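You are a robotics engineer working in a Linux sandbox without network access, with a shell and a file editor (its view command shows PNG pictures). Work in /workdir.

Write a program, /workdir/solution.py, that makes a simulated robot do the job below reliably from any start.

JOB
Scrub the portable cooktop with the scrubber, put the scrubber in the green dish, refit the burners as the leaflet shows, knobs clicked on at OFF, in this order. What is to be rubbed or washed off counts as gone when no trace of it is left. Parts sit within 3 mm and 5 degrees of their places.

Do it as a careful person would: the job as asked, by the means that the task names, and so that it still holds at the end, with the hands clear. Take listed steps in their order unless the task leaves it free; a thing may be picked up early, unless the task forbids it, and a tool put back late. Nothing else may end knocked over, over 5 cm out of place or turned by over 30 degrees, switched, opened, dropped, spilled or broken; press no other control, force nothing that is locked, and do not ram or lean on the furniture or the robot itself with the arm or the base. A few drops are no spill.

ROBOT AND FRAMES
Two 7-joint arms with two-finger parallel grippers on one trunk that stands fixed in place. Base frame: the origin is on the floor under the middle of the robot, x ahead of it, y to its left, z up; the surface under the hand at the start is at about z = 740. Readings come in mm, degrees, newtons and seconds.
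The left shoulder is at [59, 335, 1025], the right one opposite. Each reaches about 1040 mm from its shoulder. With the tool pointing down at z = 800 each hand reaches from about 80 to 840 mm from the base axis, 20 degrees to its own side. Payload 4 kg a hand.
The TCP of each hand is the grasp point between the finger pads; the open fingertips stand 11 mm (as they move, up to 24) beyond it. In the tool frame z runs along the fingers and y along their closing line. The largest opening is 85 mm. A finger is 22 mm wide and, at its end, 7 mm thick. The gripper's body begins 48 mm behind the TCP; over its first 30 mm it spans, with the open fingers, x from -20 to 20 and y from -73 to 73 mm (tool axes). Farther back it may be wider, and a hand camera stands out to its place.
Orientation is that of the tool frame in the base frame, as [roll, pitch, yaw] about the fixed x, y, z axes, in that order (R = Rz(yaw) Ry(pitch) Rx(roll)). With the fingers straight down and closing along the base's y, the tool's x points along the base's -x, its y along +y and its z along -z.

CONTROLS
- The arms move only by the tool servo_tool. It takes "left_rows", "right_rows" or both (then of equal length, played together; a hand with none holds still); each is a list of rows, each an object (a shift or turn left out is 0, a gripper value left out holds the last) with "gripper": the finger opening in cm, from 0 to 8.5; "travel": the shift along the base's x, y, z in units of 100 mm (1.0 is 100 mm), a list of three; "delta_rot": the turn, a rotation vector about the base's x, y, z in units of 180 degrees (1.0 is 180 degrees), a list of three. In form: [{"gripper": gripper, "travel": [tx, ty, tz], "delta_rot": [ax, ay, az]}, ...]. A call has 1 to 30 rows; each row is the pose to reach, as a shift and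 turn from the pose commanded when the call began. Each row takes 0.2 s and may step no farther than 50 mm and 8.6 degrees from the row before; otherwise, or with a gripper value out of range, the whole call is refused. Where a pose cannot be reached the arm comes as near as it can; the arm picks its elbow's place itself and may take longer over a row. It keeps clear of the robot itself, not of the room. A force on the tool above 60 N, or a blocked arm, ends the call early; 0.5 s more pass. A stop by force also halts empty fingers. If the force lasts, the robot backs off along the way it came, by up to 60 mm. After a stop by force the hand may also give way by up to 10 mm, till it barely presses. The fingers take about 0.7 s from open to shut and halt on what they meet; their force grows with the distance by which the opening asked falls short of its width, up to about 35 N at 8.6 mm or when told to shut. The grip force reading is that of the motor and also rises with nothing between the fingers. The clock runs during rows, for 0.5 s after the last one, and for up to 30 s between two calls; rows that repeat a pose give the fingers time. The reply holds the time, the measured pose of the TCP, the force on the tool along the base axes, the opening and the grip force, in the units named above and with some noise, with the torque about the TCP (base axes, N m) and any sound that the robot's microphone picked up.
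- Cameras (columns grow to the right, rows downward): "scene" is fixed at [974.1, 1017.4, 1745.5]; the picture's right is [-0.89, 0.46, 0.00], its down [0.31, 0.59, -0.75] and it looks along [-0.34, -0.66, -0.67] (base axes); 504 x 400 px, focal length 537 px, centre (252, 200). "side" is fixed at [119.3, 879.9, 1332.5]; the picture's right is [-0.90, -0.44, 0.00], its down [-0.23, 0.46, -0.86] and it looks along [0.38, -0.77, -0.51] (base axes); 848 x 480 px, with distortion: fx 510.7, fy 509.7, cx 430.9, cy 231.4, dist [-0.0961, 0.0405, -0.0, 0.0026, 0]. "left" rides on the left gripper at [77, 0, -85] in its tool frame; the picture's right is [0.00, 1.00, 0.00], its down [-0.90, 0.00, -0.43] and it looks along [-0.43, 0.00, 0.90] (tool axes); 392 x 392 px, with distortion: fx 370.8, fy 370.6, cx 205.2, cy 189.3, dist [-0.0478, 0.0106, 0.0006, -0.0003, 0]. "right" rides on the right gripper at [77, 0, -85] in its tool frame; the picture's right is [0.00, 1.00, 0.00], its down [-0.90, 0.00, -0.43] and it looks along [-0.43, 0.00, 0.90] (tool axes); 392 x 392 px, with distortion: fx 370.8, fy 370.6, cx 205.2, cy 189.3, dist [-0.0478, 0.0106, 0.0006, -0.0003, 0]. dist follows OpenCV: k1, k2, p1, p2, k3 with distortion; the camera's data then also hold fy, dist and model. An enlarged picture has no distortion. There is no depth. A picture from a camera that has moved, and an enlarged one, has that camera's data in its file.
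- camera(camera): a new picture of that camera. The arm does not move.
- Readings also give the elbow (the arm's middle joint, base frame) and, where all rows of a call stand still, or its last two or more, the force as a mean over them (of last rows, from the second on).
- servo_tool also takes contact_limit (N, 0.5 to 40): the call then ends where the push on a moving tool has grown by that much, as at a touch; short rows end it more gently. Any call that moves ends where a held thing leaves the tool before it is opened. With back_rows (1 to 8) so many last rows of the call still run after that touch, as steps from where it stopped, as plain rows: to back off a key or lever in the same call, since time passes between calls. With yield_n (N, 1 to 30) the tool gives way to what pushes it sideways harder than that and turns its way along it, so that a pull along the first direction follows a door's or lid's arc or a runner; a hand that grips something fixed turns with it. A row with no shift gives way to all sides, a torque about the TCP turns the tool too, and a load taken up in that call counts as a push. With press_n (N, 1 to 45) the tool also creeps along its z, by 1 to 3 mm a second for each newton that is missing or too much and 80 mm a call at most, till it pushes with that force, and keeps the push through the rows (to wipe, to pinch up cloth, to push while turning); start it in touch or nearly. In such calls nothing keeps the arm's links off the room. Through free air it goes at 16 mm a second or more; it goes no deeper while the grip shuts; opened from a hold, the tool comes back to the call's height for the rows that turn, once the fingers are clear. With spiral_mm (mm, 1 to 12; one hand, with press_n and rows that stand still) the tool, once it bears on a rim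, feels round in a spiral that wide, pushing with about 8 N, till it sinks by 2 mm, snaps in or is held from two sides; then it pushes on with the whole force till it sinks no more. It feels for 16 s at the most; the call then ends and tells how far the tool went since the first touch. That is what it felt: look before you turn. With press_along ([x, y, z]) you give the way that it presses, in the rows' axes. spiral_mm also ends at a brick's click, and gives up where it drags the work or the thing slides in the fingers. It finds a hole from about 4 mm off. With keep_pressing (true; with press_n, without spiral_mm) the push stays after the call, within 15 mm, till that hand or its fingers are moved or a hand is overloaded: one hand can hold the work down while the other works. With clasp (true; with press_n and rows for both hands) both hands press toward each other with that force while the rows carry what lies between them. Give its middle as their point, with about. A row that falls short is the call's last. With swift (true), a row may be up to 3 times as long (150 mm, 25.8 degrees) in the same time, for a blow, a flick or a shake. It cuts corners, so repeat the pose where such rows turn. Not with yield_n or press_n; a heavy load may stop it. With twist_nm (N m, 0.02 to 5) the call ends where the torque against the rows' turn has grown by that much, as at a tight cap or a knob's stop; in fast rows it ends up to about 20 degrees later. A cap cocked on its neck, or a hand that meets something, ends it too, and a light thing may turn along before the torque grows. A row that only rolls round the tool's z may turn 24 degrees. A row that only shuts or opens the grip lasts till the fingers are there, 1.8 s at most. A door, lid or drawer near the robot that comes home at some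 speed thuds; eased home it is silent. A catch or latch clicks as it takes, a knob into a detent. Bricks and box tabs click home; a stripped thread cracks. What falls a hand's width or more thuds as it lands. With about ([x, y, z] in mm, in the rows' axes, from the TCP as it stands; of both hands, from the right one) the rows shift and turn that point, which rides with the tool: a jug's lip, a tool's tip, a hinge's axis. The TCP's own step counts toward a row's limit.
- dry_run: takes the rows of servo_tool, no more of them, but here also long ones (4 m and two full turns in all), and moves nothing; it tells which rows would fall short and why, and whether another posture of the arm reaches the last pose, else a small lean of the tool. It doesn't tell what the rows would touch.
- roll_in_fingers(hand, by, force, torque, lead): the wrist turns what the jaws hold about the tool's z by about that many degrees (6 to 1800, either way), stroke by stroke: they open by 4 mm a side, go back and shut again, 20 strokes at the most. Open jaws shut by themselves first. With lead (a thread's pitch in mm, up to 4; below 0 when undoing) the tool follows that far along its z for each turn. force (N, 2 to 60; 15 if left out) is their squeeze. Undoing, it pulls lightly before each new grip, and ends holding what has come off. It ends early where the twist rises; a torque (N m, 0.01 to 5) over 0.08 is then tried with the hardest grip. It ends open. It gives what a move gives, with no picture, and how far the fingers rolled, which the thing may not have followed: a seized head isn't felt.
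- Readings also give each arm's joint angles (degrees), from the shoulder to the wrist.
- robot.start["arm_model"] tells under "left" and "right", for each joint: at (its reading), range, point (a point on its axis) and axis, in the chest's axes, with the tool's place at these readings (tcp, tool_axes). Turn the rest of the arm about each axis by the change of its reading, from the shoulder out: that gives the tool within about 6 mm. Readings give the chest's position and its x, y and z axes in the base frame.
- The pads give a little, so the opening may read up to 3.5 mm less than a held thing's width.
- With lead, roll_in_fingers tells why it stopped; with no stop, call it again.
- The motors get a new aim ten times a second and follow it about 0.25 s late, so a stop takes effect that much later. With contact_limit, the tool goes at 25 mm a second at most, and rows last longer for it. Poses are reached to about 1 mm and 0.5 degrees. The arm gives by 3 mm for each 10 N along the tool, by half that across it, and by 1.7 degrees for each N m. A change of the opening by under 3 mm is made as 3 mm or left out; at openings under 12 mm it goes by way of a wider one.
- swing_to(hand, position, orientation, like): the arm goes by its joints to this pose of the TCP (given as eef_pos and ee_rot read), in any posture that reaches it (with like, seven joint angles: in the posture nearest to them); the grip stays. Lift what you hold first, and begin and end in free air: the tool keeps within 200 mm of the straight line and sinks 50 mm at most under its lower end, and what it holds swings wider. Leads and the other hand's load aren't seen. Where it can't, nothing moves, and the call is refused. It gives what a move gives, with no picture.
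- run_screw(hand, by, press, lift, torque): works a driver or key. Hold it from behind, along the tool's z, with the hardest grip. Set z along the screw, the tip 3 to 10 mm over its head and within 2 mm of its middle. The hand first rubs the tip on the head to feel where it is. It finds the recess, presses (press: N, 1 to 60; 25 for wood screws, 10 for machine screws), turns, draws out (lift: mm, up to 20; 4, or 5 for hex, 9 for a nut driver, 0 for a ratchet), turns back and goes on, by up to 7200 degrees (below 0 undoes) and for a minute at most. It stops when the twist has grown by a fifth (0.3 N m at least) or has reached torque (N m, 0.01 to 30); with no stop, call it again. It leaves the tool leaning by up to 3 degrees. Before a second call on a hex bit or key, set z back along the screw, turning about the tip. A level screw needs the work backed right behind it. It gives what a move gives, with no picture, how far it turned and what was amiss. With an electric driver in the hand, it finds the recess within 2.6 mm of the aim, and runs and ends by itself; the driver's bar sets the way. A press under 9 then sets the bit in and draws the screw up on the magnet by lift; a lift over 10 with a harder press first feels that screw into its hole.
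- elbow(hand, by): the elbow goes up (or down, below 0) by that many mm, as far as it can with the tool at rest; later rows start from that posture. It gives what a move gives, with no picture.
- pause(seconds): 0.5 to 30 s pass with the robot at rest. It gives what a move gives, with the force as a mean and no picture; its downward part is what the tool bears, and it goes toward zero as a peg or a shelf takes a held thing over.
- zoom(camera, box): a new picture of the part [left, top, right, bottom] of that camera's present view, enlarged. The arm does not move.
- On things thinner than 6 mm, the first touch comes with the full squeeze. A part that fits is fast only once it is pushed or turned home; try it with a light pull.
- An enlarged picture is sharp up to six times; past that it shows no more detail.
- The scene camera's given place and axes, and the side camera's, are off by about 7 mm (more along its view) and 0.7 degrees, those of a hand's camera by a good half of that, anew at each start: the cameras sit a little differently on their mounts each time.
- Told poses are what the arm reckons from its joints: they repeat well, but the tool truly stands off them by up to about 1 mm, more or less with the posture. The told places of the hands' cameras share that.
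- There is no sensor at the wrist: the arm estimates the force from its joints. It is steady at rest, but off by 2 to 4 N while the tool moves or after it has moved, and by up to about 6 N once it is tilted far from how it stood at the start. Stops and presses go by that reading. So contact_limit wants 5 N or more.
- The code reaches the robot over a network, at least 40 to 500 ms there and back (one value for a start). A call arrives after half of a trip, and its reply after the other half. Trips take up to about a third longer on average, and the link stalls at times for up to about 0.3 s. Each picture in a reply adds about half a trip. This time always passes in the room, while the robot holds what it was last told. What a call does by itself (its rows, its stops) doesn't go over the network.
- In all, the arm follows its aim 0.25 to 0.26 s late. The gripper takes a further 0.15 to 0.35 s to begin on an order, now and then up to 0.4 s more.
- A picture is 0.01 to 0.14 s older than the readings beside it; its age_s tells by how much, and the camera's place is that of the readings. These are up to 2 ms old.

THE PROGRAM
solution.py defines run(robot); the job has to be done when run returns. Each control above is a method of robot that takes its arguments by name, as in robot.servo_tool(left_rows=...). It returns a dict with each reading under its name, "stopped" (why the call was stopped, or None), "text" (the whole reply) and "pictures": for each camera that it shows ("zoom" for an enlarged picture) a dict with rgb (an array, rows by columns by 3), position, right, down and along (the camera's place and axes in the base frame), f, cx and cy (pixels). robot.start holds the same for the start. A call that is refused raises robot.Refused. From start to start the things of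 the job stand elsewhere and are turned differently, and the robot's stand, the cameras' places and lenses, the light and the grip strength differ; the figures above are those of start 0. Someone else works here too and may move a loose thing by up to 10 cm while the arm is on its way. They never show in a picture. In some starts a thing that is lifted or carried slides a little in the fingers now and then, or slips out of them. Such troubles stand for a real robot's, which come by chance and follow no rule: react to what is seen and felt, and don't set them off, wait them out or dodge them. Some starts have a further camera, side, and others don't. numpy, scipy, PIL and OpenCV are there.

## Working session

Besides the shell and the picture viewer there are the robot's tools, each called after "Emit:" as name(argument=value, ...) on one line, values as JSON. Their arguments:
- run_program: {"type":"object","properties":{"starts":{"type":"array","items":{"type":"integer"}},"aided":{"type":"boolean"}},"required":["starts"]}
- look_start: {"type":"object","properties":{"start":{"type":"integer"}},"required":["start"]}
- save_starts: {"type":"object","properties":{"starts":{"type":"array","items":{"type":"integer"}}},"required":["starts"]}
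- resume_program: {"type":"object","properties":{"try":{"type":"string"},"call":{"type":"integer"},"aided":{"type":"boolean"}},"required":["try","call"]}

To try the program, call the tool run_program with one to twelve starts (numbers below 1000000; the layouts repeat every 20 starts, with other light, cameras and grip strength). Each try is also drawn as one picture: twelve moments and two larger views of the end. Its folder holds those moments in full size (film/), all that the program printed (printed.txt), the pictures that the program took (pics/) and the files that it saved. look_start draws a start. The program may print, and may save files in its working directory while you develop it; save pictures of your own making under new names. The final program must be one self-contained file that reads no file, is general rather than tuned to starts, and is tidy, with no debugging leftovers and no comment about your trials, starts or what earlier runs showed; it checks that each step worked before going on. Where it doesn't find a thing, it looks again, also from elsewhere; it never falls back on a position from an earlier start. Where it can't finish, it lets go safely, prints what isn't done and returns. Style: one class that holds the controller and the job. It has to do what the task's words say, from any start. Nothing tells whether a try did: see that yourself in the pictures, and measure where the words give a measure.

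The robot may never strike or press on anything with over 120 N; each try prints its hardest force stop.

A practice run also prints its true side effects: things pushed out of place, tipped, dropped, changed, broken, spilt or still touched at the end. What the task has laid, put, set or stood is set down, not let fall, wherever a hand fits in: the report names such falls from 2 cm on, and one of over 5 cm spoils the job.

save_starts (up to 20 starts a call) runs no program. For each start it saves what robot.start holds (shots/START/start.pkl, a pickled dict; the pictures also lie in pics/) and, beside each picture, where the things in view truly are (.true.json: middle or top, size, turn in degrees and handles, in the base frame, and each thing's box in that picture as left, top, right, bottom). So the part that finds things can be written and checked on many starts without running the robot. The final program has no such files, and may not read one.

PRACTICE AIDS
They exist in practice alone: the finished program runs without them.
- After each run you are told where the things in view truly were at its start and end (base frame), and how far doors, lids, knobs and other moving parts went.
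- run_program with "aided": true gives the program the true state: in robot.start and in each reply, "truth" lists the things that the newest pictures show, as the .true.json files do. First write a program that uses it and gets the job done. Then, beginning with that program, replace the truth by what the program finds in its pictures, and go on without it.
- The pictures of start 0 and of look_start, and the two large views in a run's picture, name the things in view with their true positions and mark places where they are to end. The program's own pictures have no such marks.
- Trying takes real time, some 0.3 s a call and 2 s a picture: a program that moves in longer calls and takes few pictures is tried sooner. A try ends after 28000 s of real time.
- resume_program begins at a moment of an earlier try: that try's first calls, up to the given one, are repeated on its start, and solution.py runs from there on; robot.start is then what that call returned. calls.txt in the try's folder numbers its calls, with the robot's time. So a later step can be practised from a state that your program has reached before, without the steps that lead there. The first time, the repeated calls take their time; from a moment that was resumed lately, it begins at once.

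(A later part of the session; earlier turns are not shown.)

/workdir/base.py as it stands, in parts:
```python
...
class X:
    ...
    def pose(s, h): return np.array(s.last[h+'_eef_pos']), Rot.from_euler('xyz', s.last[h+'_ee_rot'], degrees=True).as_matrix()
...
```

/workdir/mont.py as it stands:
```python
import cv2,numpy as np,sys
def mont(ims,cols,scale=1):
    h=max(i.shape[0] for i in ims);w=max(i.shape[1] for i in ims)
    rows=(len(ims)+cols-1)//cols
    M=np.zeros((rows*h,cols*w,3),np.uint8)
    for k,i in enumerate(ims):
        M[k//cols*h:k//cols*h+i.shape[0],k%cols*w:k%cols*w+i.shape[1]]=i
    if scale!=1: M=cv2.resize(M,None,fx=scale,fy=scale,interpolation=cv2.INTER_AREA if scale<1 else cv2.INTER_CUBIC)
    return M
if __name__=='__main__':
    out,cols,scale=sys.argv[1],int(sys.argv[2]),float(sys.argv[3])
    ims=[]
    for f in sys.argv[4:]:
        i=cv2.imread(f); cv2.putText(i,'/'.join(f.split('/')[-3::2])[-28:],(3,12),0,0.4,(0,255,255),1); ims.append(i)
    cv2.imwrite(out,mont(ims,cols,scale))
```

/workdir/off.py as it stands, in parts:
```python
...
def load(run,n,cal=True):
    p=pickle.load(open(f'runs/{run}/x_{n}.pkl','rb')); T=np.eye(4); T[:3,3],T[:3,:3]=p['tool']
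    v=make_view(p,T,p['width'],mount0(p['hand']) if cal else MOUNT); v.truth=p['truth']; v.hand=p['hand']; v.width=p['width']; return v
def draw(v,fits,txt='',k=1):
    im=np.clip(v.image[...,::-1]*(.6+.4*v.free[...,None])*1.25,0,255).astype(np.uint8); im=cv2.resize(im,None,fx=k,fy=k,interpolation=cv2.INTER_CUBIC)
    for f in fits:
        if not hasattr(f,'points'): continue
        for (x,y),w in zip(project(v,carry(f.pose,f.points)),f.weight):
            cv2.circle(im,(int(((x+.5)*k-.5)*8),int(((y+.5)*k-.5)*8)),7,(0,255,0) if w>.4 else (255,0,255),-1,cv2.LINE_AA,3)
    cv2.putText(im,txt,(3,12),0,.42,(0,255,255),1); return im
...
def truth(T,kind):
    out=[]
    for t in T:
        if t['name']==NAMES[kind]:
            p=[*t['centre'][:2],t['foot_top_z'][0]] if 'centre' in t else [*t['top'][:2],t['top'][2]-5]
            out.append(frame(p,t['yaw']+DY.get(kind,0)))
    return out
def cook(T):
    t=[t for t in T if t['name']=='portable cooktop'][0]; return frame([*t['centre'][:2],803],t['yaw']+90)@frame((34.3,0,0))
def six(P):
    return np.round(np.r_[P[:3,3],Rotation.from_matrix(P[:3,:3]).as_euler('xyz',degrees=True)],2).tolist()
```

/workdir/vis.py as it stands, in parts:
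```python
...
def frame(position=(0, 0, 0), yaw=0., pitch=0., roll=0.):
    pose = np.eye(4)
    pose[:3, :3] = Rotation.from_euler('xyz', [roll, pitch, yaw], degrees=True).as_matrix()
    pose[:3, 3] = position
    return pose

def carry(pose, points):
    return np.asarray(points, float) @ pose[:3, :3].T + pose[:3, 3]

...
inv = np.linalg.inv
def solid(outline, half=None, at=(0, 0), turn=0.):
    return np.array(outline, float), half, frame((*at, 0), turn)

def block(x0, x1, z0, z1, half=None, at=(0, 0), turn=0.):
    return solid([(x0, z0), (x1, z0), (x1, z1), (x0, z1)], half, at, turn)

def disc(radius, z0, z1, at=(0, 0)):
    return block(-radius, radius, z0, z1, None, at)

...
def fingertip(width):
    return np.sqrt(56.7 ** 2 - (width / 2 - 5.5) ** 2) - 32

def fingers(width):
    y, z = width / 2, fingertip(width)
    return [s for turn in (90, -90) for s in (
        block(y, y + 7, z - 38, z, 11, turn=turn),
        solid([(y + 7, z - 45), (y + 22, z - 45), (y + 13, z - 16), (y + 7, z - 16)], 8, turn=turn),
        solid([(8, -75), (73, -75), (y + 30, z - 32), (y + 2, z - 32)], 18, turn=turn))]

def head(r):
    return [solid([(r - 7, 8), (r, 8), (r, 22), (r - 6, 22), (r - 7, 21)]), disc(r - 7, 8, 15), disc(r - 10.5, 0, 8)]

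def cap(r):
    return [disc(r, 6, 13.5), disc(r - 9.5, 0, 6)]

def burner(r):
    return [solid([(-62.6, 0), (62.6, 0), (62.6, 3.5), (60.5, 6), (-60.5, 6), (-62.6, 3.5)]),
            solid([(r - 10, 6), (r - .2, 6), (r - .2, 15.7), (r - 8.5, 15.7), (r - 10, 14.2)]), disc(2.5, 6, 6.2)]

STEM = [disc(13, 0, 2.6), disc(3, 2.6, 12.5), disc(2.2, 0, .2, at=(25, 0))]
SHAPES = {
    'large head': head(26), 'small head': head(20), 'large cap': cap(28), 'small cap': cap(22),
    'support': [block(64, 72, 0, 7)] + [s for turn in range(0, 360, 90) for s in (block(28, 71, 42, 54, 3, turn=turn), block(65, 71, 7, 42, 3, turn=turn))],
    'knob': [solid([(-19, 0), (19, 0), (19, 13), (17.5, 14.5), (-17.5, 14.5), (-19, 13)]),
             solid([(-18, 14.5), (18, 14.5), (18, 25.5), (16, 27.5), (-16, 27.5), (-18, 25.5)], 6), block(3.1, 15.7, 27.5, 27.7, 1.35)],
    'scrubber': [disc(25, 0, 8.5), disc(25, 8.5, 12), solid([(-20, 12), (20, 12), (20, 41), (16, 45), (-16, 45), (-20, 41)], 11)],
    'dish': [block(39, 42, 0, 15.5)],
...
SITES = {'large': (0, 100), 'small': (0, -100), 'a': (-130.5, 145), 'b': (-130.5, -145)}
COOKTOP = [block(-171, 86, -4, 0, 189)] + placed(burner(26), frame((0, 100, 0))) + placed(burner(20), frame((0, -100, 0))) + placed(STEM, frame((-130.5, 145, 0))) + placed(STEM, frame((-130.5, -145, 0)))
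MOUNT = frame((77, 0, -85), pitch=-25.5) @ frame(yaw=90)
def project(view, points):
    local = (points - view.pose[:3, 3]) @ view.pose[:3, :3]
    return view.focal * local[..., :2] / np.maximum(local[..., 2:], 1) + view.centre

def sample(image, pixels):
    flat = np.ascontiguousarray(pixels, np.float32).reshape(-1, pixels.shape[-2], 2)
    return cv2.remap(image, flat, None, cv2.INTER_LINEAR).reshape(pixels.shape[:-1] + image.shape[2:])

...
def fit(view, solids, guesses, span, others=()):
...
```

```bash
cd /workdir && cat > t3.py <<'E'
from off import *
def opt(make,x,views,kind,steps,span,G0=None):
    Gs=[min(truth(v.truth,kind),key=lambda P:np.linalg.norm(project(v,P[:3,3])-196)) if G0 is None else G0(v) for v in views]
    Gs=[fit(v,make(x),[G],(3,3,0,0,0,2)).pose for v,G in zip(views,Gs)]
    def sc(x): return np.mean([fit(v,make(x),[G],span).support for v,G in zip(views,Gs)])
    best=sc(x); print(kind,best)
    for st in steps:
        for rep in range(2):
            for i in range(len(x)):
                for d in (st,-st):
                    while True:
                        y=list(x); y[i]+=d; s=sc(y)
                        if s>best+2e-4: best,x=s,y
                        else: break
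    print(kind,best,x); return x,Gs
V=[load('005_start0',f'su{i}') for i in range(12,16)]+[load('007_start0',n) for n in('sul_pre','sur_pre')]
mk=lambda x:[block(63.8,72.2,0,7.5)]+[s for t in range(0,360,90) for s in (block(x[0],x[1],x[2],x[3],x[4],turn=t),block(x[5],x[6],7.5,x[2],x[7],turn=t))]
x,Gs=opt(mk,[28,71,44,54,3,65,71,3],V,'support',(1,.5),(.3,.3,0,0,0,.3))
cv2.imwrite('v/a.png',mont([draw(v,[fit(v,mk(x),[G],(1,1,0,0,0,1))],k=2) for v,G in list(zip(V,Gs))[1:5:3]],2))
V=[load('005_start0',f'kn{i}') for i in range(12,16)]+[load('007_start0',n) for n in('kn0_pre','kn1_low')]
mk=lambda x:[SHAPES['knob'][0],block(x[0],x[1],x[2]-.05,x[2],x[3]),block(-17,17,14.5,x[2]-.1,5.5)]
opt(mk,[3.1,15.7,27.6,1.35],V,'knob',(.2,.1),(.3,.3,0,0,0,.3))
E
time python t3.py
```

```text
support 0.6218674074444973
support 0.6520465187944652 [27.5, 70.5, 43.5, 53.5, 3, 66, 72, 3]
knob 0.6786005802553147
knob 0.6843283805523236 [2.4999999999999996, 15.7, 27.6, 1.25]
real	0m18.155s
user	0m16.937s
sys	0m1.372s
```

View /workdir/v/a.png

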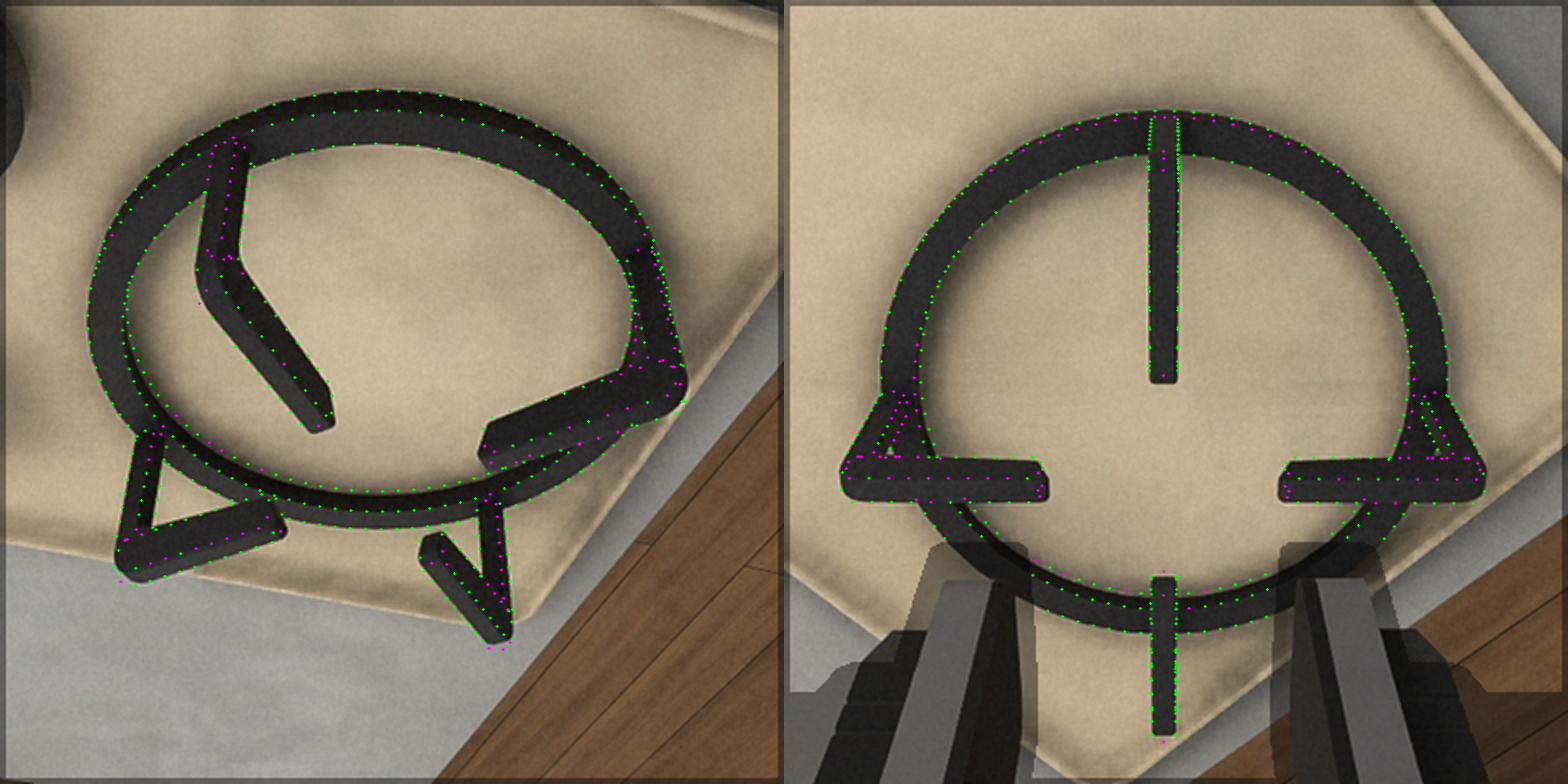

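```bash
cd /workdir && python - <<'E'
import re
s=open('vis.py').read()
a=s.index('def fingers'); b=s.index('SITES')
s=s[:a]+'''def fingers(width):
    y, z = width / 2, fingertip(width)
    return [s for turn in (90, -90) for s in (
        block(y, y + 7, z - 38, z - 1, 11, turn=turn),
        solid([(y + 7, z - 45), (y + 22, z - 45), (y + 13, z - 16), (y + 7, z - 16)], 8, turn=turn),
        solid([(y + 4, z - 62), (y + 40, z - 62), (y + 18, z - 38), (y + 4, z - 38)], 16, turn=turn))]

def head(r):
    return [solid([(r - 7, 8), (r, 8), (r, 22), (r - 6, 22), (r - 7, 21)]), disc(r - 7, 8, 15)]

def burner(r, bore):
    return [solid([(-62.5, 0), (62.5, 0), (62.5, 3.5), (60.7, 6), (-60.7, 6), (-62.5, 3.5)]),
            solid([(bore, 6), (r, 6), (r - .2, 15.9), (bore + 1.5, 15.9), (bore, 14.5)]), disc(2.9, 6, 6.3)]

STEM = [disc(13, 0, 2.5), disc(3, 2.5, 12.3), disc(2.2, .2, .3, at=(25, 0))]
SHAPES = {
    'large head': head(26), 'small head': head(20), 'large cap': [disc(28, 6, 13.5)], 'small cap': [disc(22, 6, 13.5)],
    'support': [block(63.8, 72.2, 0, 7.4)] + [s for turn in range(0, 360, 90) for s in (block(27.5, 71, 43.5, 53.5, 3, turn=turn), block(66, 72, 7.4, 43.5, 3, turn=turn))],
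    'knob': [solid([(-19, 0), (19, 0), (19, 13), (17.5, 14.5), (-17.5, 14.5), (-19, 13)]),
             solid([(-17.5, 14.5), (17.5, 14.5), (17.5, 25.5), (16, 27.5), (-16, 27.5), (-17.5, 25.5)], 5.8), block(3, 15.7, 27.5, 27.7, 1.3)],
    'scrubber': [disc(25, 0, 8.5), disc(25, 8.5, 12), solid([(-20, 12), (20, 12), (20, 42), (17, 45), (-17, 45), (-20, 42)], 10.8)],
    'dish': [block(39, 42, 0, 15.6)],
}
'''+s[b:]
s=s.replace('burner(26)','burner(26, 16.1)').replace('burner(20)','burner(20, 12.1)')
s+='''
def overhead(view, image, corner, size, z, cell):
    """Resample an image of the view onto a level grid: rows run along x, columns along y."""
    xs, ys = (c + cell * np.arange(n // cell) for c, n in zip(corner, size))
    return sample(image, project(view, np.stack(np.broadcast_arrays(xs[:, None], ys, float(z)), -1)))
'''
open('vis.py','w').write(s)
E
cat > t4.py <<'E'
from off import *
import glob
ims=[]
def white(v,G):
    a=np.linspace(0,6.28,40); P=np.concatenate([np.c_[45*np.cos(a),y+45*np.sin(a),6+0*a] for y in (100,-100)]); px=project(v,carry(G,P)); k=sample(v.free,px)>.99
    return np.median(sample(v.smooth,px)[k],0)
if __name__=='__main__':
  for d in sorted(glob.glob('runs/008*')):
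    R=d[5:]; T=pickle.load(open(d+'/x_truth.pkl','rb')); G=cook(T); out=[]
    for n,m in (('left','mid'),('right','right')):
        v=load(R,n,False); w=white(load(R,m,False),G); img=v.smooth*w.mean()/w
        L=np.log(img+4); ft=np.dstack([L.mean(2)-np.median(L.mean(2)),L[...,0]-L[...,2],L[...,1]-(L[...,0]+L[...,2])/2])
        def at(P): return np.round(sample(ft,project(v,np.array([P],float)))[0],2).tolist()
        for kind,off in ([('large head',(0,0,15)),('large cap',(0,0,14)),('support',(48,48,7)),('support',(0,0,0)),('knob',(-9,0,27)),('knob',(9,0,27))] if n=='left' else [('small head',(0,0,15)),('small cap',(0,0,14)),('dish',(0,0,5)),('scrubber',(0,0,45))]):
            P=min(truth(T,kind),key=lambda P:np.linalg.norm(P[:2,3]-v.pose[:2,3])); out.append(' '.join('%5.2f'%q for q in at(carry(P,off))))
        if n=='left' and R[-2:] in('21','26','29','37'):
            ims+= [np.clip(img[...,::-1]*1.2,0,255).astype(np.uint8)]+[cv2.cvtColor(np.clip(128+k*ft[...,i],0,255).astype(np.uint8),cv2.COLOR_GRAY2BGR) for i,k in enumerate((120,120,-600))]
    print(R[-2:],' |'.join(out))
  cv2.imwrite('v/a.png',mont(ims,4))
E
echo "head cap ring tray knobbar mark | head cap dish scrubber  (light warm green)"; python t4.py
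```

```text
head cap ring tray knobbar mark | head cap dish scrubber  (light warm green)
21 -0.40  1.08  0.28 |-1.11 -0.05 -0.01 |-0.94  0.12  0.02 | 0.15  0.21  0.04 | 0.46  0.09  0.01 | 0.26  0.23 -0.05 |-0.21  1.03  0.27 |-0.93  0.00 -0.03 |-0.09 -0.03  0.30 |-0.01 -0.93 -0.00
23 -0.34  1.06  0.29 |-1.05 -0.01 -0.00 |-1.08  0.04  0.00 | 0.20  0.22  0.04 | 0.48  0.07  0.02 | 0.36  0.17 -0.02 |-0.31  1.05  0.28 |-0.94 -0.01 -0.02 |-0.03 -0.04  0.33 | 0.03 -0.93  0.01
25 -0.38  1.07  0.30 |-1.05 -0.05 -0.00 |-1.10 -0.01 -0.01 | 0.21  0.20  0.04 | 0.53  0.06  0.02 | 0.19  0.29 -0.08 |-0.22  1.05  0.28 |-1.01  0.04  0.02 |-0.09 -0.03  0.32 |-0.01 -0.89  0.00
26 -0.37  1.08  0.30 |-1.10 -0.02 -0.02 |-0.73  0.17  0.02 | 0.17  0.20  0.04 | 0.49  0.06  0.01 | 0.43  0.12 -0.01 |-0.29  1.06  0.28 |-0.98 -0.02 -0.00 |-0.01 -0.05  0.33 |-0.09 -0.90  0.00
27 -0.37  1.06  0.30 |-1.07 -0.03  0.00 |-1.01  0.13  0.02 | 0.19  0.21  0.04 | 0.52  0.08  0.01 | 0.45  0.18 -0.04 |-0.34  1.06  0.29 |-1.01  0.02  0.02 |-0.11 -0.02  0.31 |-0.08 -0.52 -0.03
28 -0.39  1.08  0.30 |-1.15 -0.04 -0.00 |-0.96  0.10  0.02 | 0.15  0.21  0.04 | 0.51  0.07  0.01 | 0.23  0.28 -0.08 |-0.28  1.08  0.29 |-1.02  0.05  0.00 |-0.07 -0.03  0.33 | 0.01 -0.93  0.01
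29 -0.36  1.03  0.28 |-1.07 -0.05 -0.00 |-1.01  0.06  0.00 | 0.17  0.21  0.04 | 0.44  0.10  0.02 | 0.34  0.19 -0.03 |-0.52  1.10  0.30 |-0.94 -0.03  0.01 |-0.05 -0.04  0.33 | 0.06 -0.93  0.02
31 -0.45  1.08  0.29 |-1.18 -0.03 -0.01 |-1.14  0.03 -0.01 | 0.07  0.22  0.04 | 0.18  0.11  0.02 | 0.19  0.12  0.00 |-0.14  1.10  0.31 |-0.94  0.03  0.01 |-0.01 -0.03  0.31 |-0.01 -0.91 -0.01
34 -0.35  1.05  0.28 |-1.08 -0.04 -0.01 |-0.98  0.04 -0.00 | 0.19  0.20  0.04 | 0.48  0.08  0.01 | 0.30  0.21 -0.04 |-0.37  1.08  0.30 |-1.03  0.00  0.01 |-0.10 -0.04  0.34 |-0.11 -0.89 -0.01
35 -0.37  1.07  0.28 |-1.08 -0.03 -0.04 |-0.73  0.12  0.01 | 0.17  0.21  0.04 | 0.44  0.09  0.01 | 0.38  0.16 -0.02 |-0.20  1.03  0.28 |-0.92 -0.01 -0.01 |-0.04 -0.05  0.32 |-0.03 -0.93  0.01
36 -0.40  1.08  0.28 |-1.07 -0.04 -0.01 |-1.12  0.00 -0.01 | 0.14  0.21  0.04 | 0.01  0.19  0.03 | 0.03  0.10  0.01 |-0.38  1.08  0.30 |-1.03 -0.03  0.02 |-0.09 -0.04  0.31 |-0.01 -0.95  0.01
37 -0.45  1.10  0.30 |-1.12 -0.01 -0.01 |-1.03  0.15  0.02 | 0.09  0.20  0.04 | 0.38 -0.04  0.07 | 0.25  0.11  0.00 |-0.29  1.06  0.30 |-0.96  0.00  0.01 |-0.11 -0.03  0.31 |-0.02 -0.93  0.02
```

View /workdir/v/a.png

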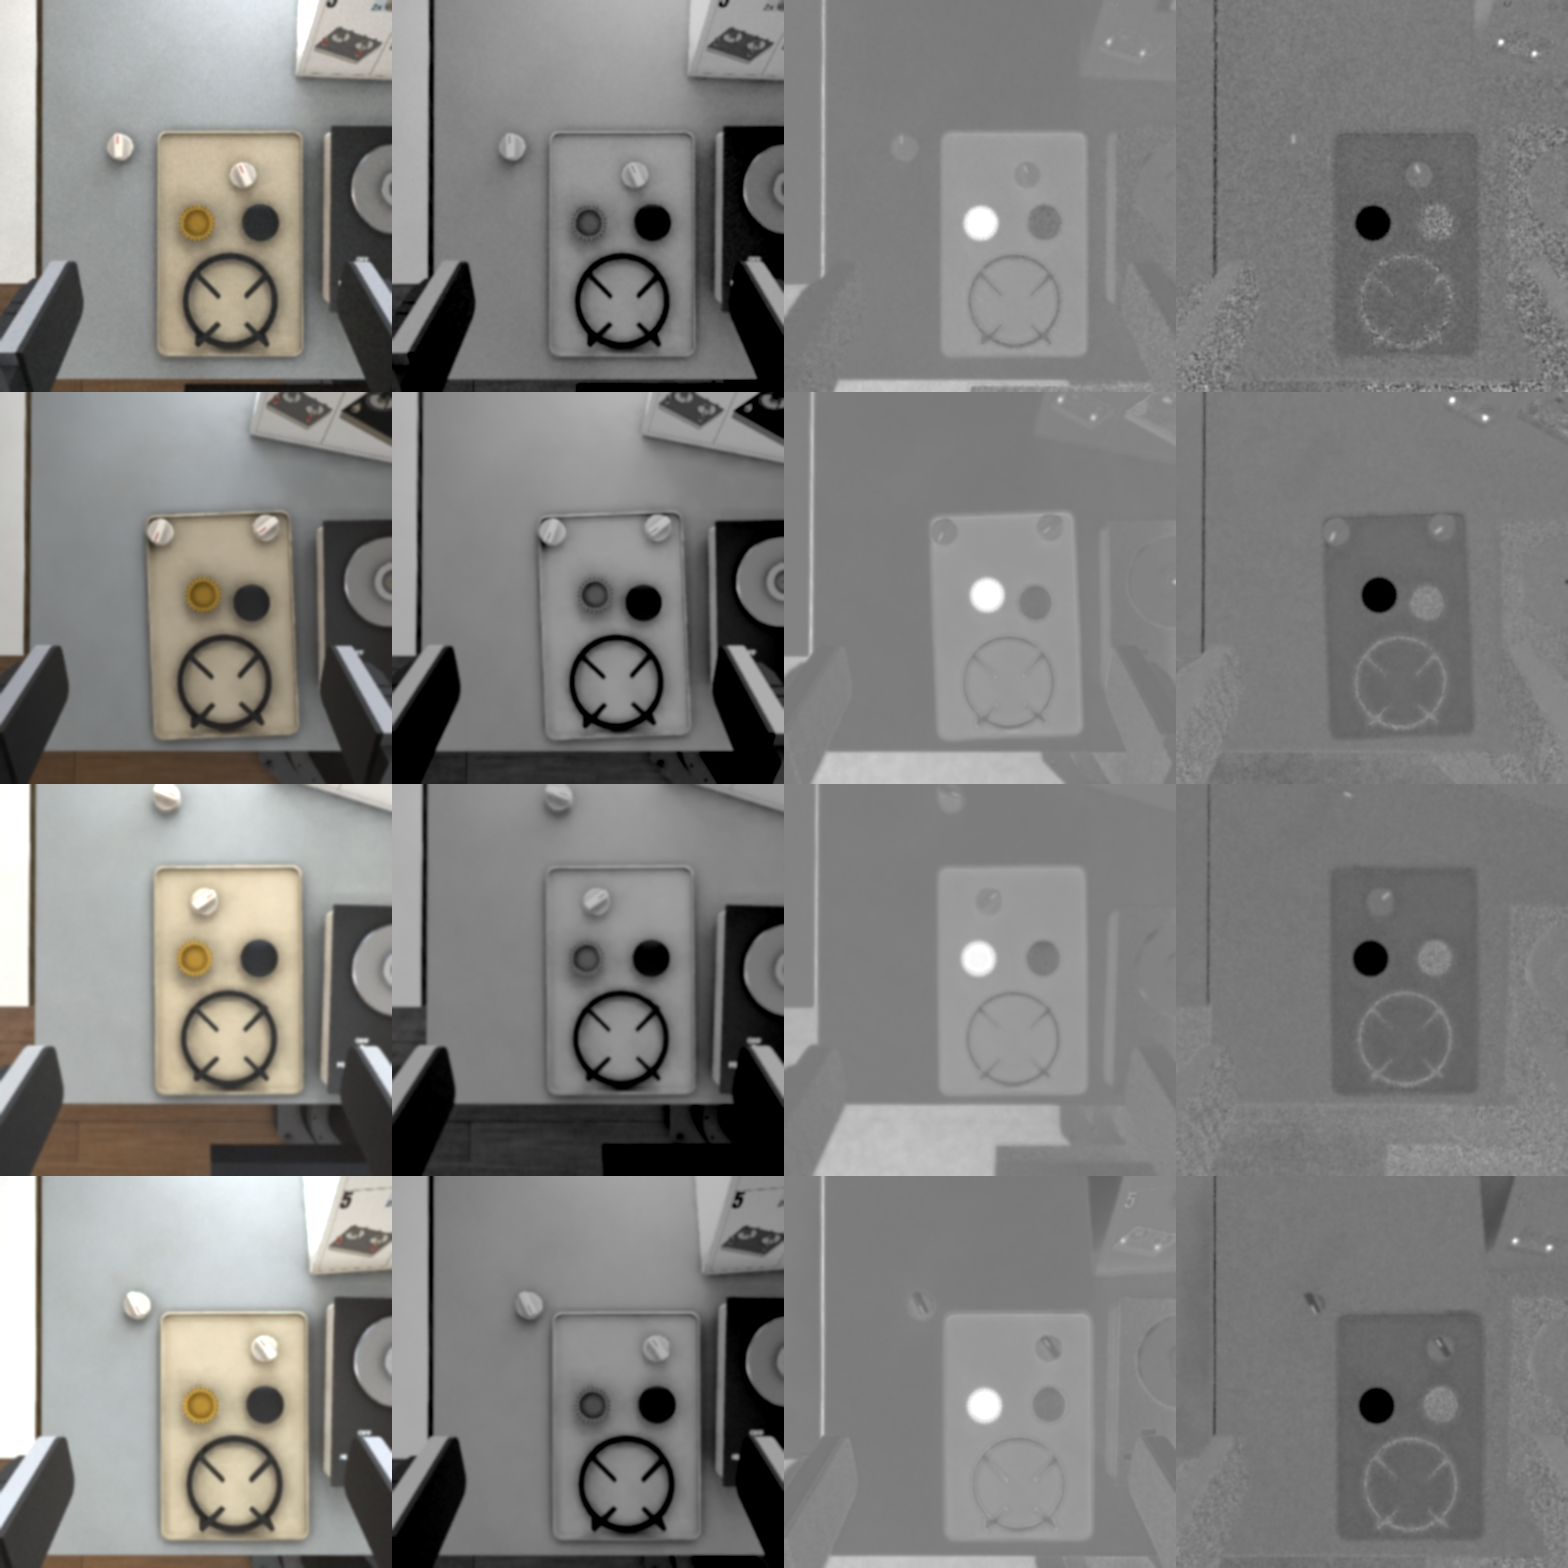

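```bash
cd /workdir && cat > t5.py <<'E'
from off import *
ims=[]
G=dict(lh=('large head',52,9.5,0),sh=('small head',40,9.5,0),sc=('small cap',44,5.5,0),lc=('large cap',56,5.5,0),sul=('support',6,36,44),sur=('support',6,36,44),kn0=('knob',12,15.5,0),kn1=('knob',12,15.5,0))
for a,(kind,w,tip,off) in G.items():
    for b in ('held','held2','over','near'):
        v=load('007_start0',f'{a}_{b}'); g=frame((-off,0,tip+fingertip(w)),pitch=180)@frame(yaw=180)
        t=time.time(); f=fit(v,SHAPES[kind],[v.tool@g@frame((3,0,-3),pitch=4)],(8,1,8,0,12,0)); f2=fit(v,SHAPES[kind],[v.tool@g],(2,1,0,0,0,0))
        print(a,b,six(inv(v.tool@g)@f.pose),round(f.support,2),'| fixed',six(inv(v.tool@g)@f2.pose)[:2],round(f2.support,2),round(time.time()-t,2))
        if b in('held','held2'): ims.append(draw(v,[f],a+b))
cv2.imwrite('v/a.png',mont(ims,6,.85))
E
python t5.py
```

```text
lh held [0.76, -0.06, 1.53, 0.0, -0.64, 0.0] 0.72 | fixed [-0.75, -0.06] 0.54 0.7
lh held2 [0.37, -0.05, 1.19, -0.0, 0.34, 0.0] 0.73 | fixed [-0.78, 0.02] 0.55 0.53
lh over [0.42, 0.01, 1.14, -0.0, 0.22, 0.0] 0.74 | fixed [-0.7, 0.03] 0.67 0.53
lh near [0.42, 0.03, 1.14, 0.0, 0.27, -0.0] 0.69 | fixed [-0.71, 0.05] 0.64 0.54
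sh held [-0.03, 0.68, 2.6, -0.0, -0.97, -0.0] 0.8 | fixed [-2.57, 0.67] 0.55 1.05
sh held2 [-0.42, 0.72, 2.35, -0.0, -0.02, 0.0] 0.79 | fixed [-2.58, 0.61] 0.52 0.86
sh over [-0.52, 0.76, 2.16, -0.0, 0.16, 0.0] 0.78 | fixed [-2.43, 0.71] 0.63 0.86
sh near [-0.41, 0.74, 2.29, -0.0, 0.05, 0.0] 0.75 | fixed [-2.52, 0.72] 0.63 0.99
sc held [-0.41, 0.67, 3.0, 0.0, -0.24, 0.0] 0.82 | fixed [-2.08, 0.54] 0.5 0.28
sc held2 [-0.37, 0.67, 2.97, 0.0, -0.43, 0.0] 0.68 | fixed [-2.13, 0.45] 0.45 0.28
sc over [-0.25, 0.73, 2.82, -0.0, -0.99, -0.0] 0.67 | fixed [-2.15, 0.62] 0.52 0.28
sc near [-0.07, 0.69, 2.97, -0.0, -1.26, -0.0] 0.63 | fixed [-2.25, 0.43] 0.49 0.31
lc held [0.76, -0.07, 1.34, 0.0, 0.05, 0.0] 0.9 | fixed [0.11, -0.13] 0.65 0.17
lc held2 [1.0, -0.08, 1.32, -0.0, -0.71, -0.0] 0.64 | fixed [0.1, -0.1] 0.56 0.17
lc over [1.13, -0.03, 1.21, -0.0, -1.05, -0.0] 0.63 | fixed [0.19, -0.05] 0.6 0.17
lc near [1.31, -0.02, 1.36, 0.0, -1.2, 0.0] 0.63 | fixed [0.27, -0.05] 0.62 0.16
sul held [0.04, 0.02, 0.9, 0.0, -0.21, 0.0] 0.71 | fixed [-0.23, 0.03] 0.69 0.06
sul held2 [0.15, -0.02, 0.8, 0.0, -0.49, 0.0] 0.62 | fixed [-0.23, 0.0] 0.6 0.06
sul over [0.08, -0.03, 0.86, 0.0, -0.26, -0.0] 0.58 | fixed [-0.24, -0.01] 0.56 0.06
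sul near [0.11, -0.03, 0.81, 0.0, -0.34, -0.0] 0.57 | fixed [-0.23, -0.01] 0.56 0.06
sur held [0.03, 0.76, 0.25, -0.0, -3.3, -0.0] 0.62 | fixed [-1.28, 0.77] 0.56 0.06
sur held2 [-0.72, 0.7, 2.63, -0.0, 0.17, -0.0] 0.63 | fixed [-1.32, 0.84] 0.53 0.05
sur over [-0.84, 0.73, 2.73, 0.0, 0.53, 0.0] 0.57 | fixed [-1.37, 0.85] 0.49 0.05
sur near [0.18, 0.94, -7.6, 0.0, -8.14, -0.0] 0.43 | fixed [-1.35, 0.85] 0.5 0.06
kn0 held [0.75, -0.06, 1.23, 0.0, 0.53, -0.0] 0.7 | fixed [0.29, -0.04] 0.67 1.24
kn0 held2 [0.82, -0.05, 1.14, -0.0, 0.07, 0.0] 0.79 | fixed [0.31, -0.04] 0.77 1.0
kn0 over [0.9, 0.04, 1.22, -0.0, 0.51, 0.0] 0.83 | fixed [0.41, 0.05] 0.81 1.2
kn0 near [0.95, 0.04, 1.07, -0.0, 0.17, 0.0] 0.85 | fixed [0.44, 0.06] 0.84 1.0
kn1 held [1.25, -0.05, 1.08, -0.0, 0.03, 0.0] 0.72 | fixed [0.73, -0.03] 0.71 1.18
kn1 held2 [1.21, -0.05, 0.92, -0.0, -0.35, 0.0] 0.81 | fixed [0.68, -0.04] 0.79 0.99
kn1 over [1.42, 0.03, 1.31, -0.0, 0.12, 0.0] 0.83 | fixed [0.76, 0.05] 0.82 1.18
kn1 near [1.45, 0.04, 1.25, 0.0, -0.1, 0.0] 0.85 | fixed [0.77, 0.06] 0.83 0.99
```

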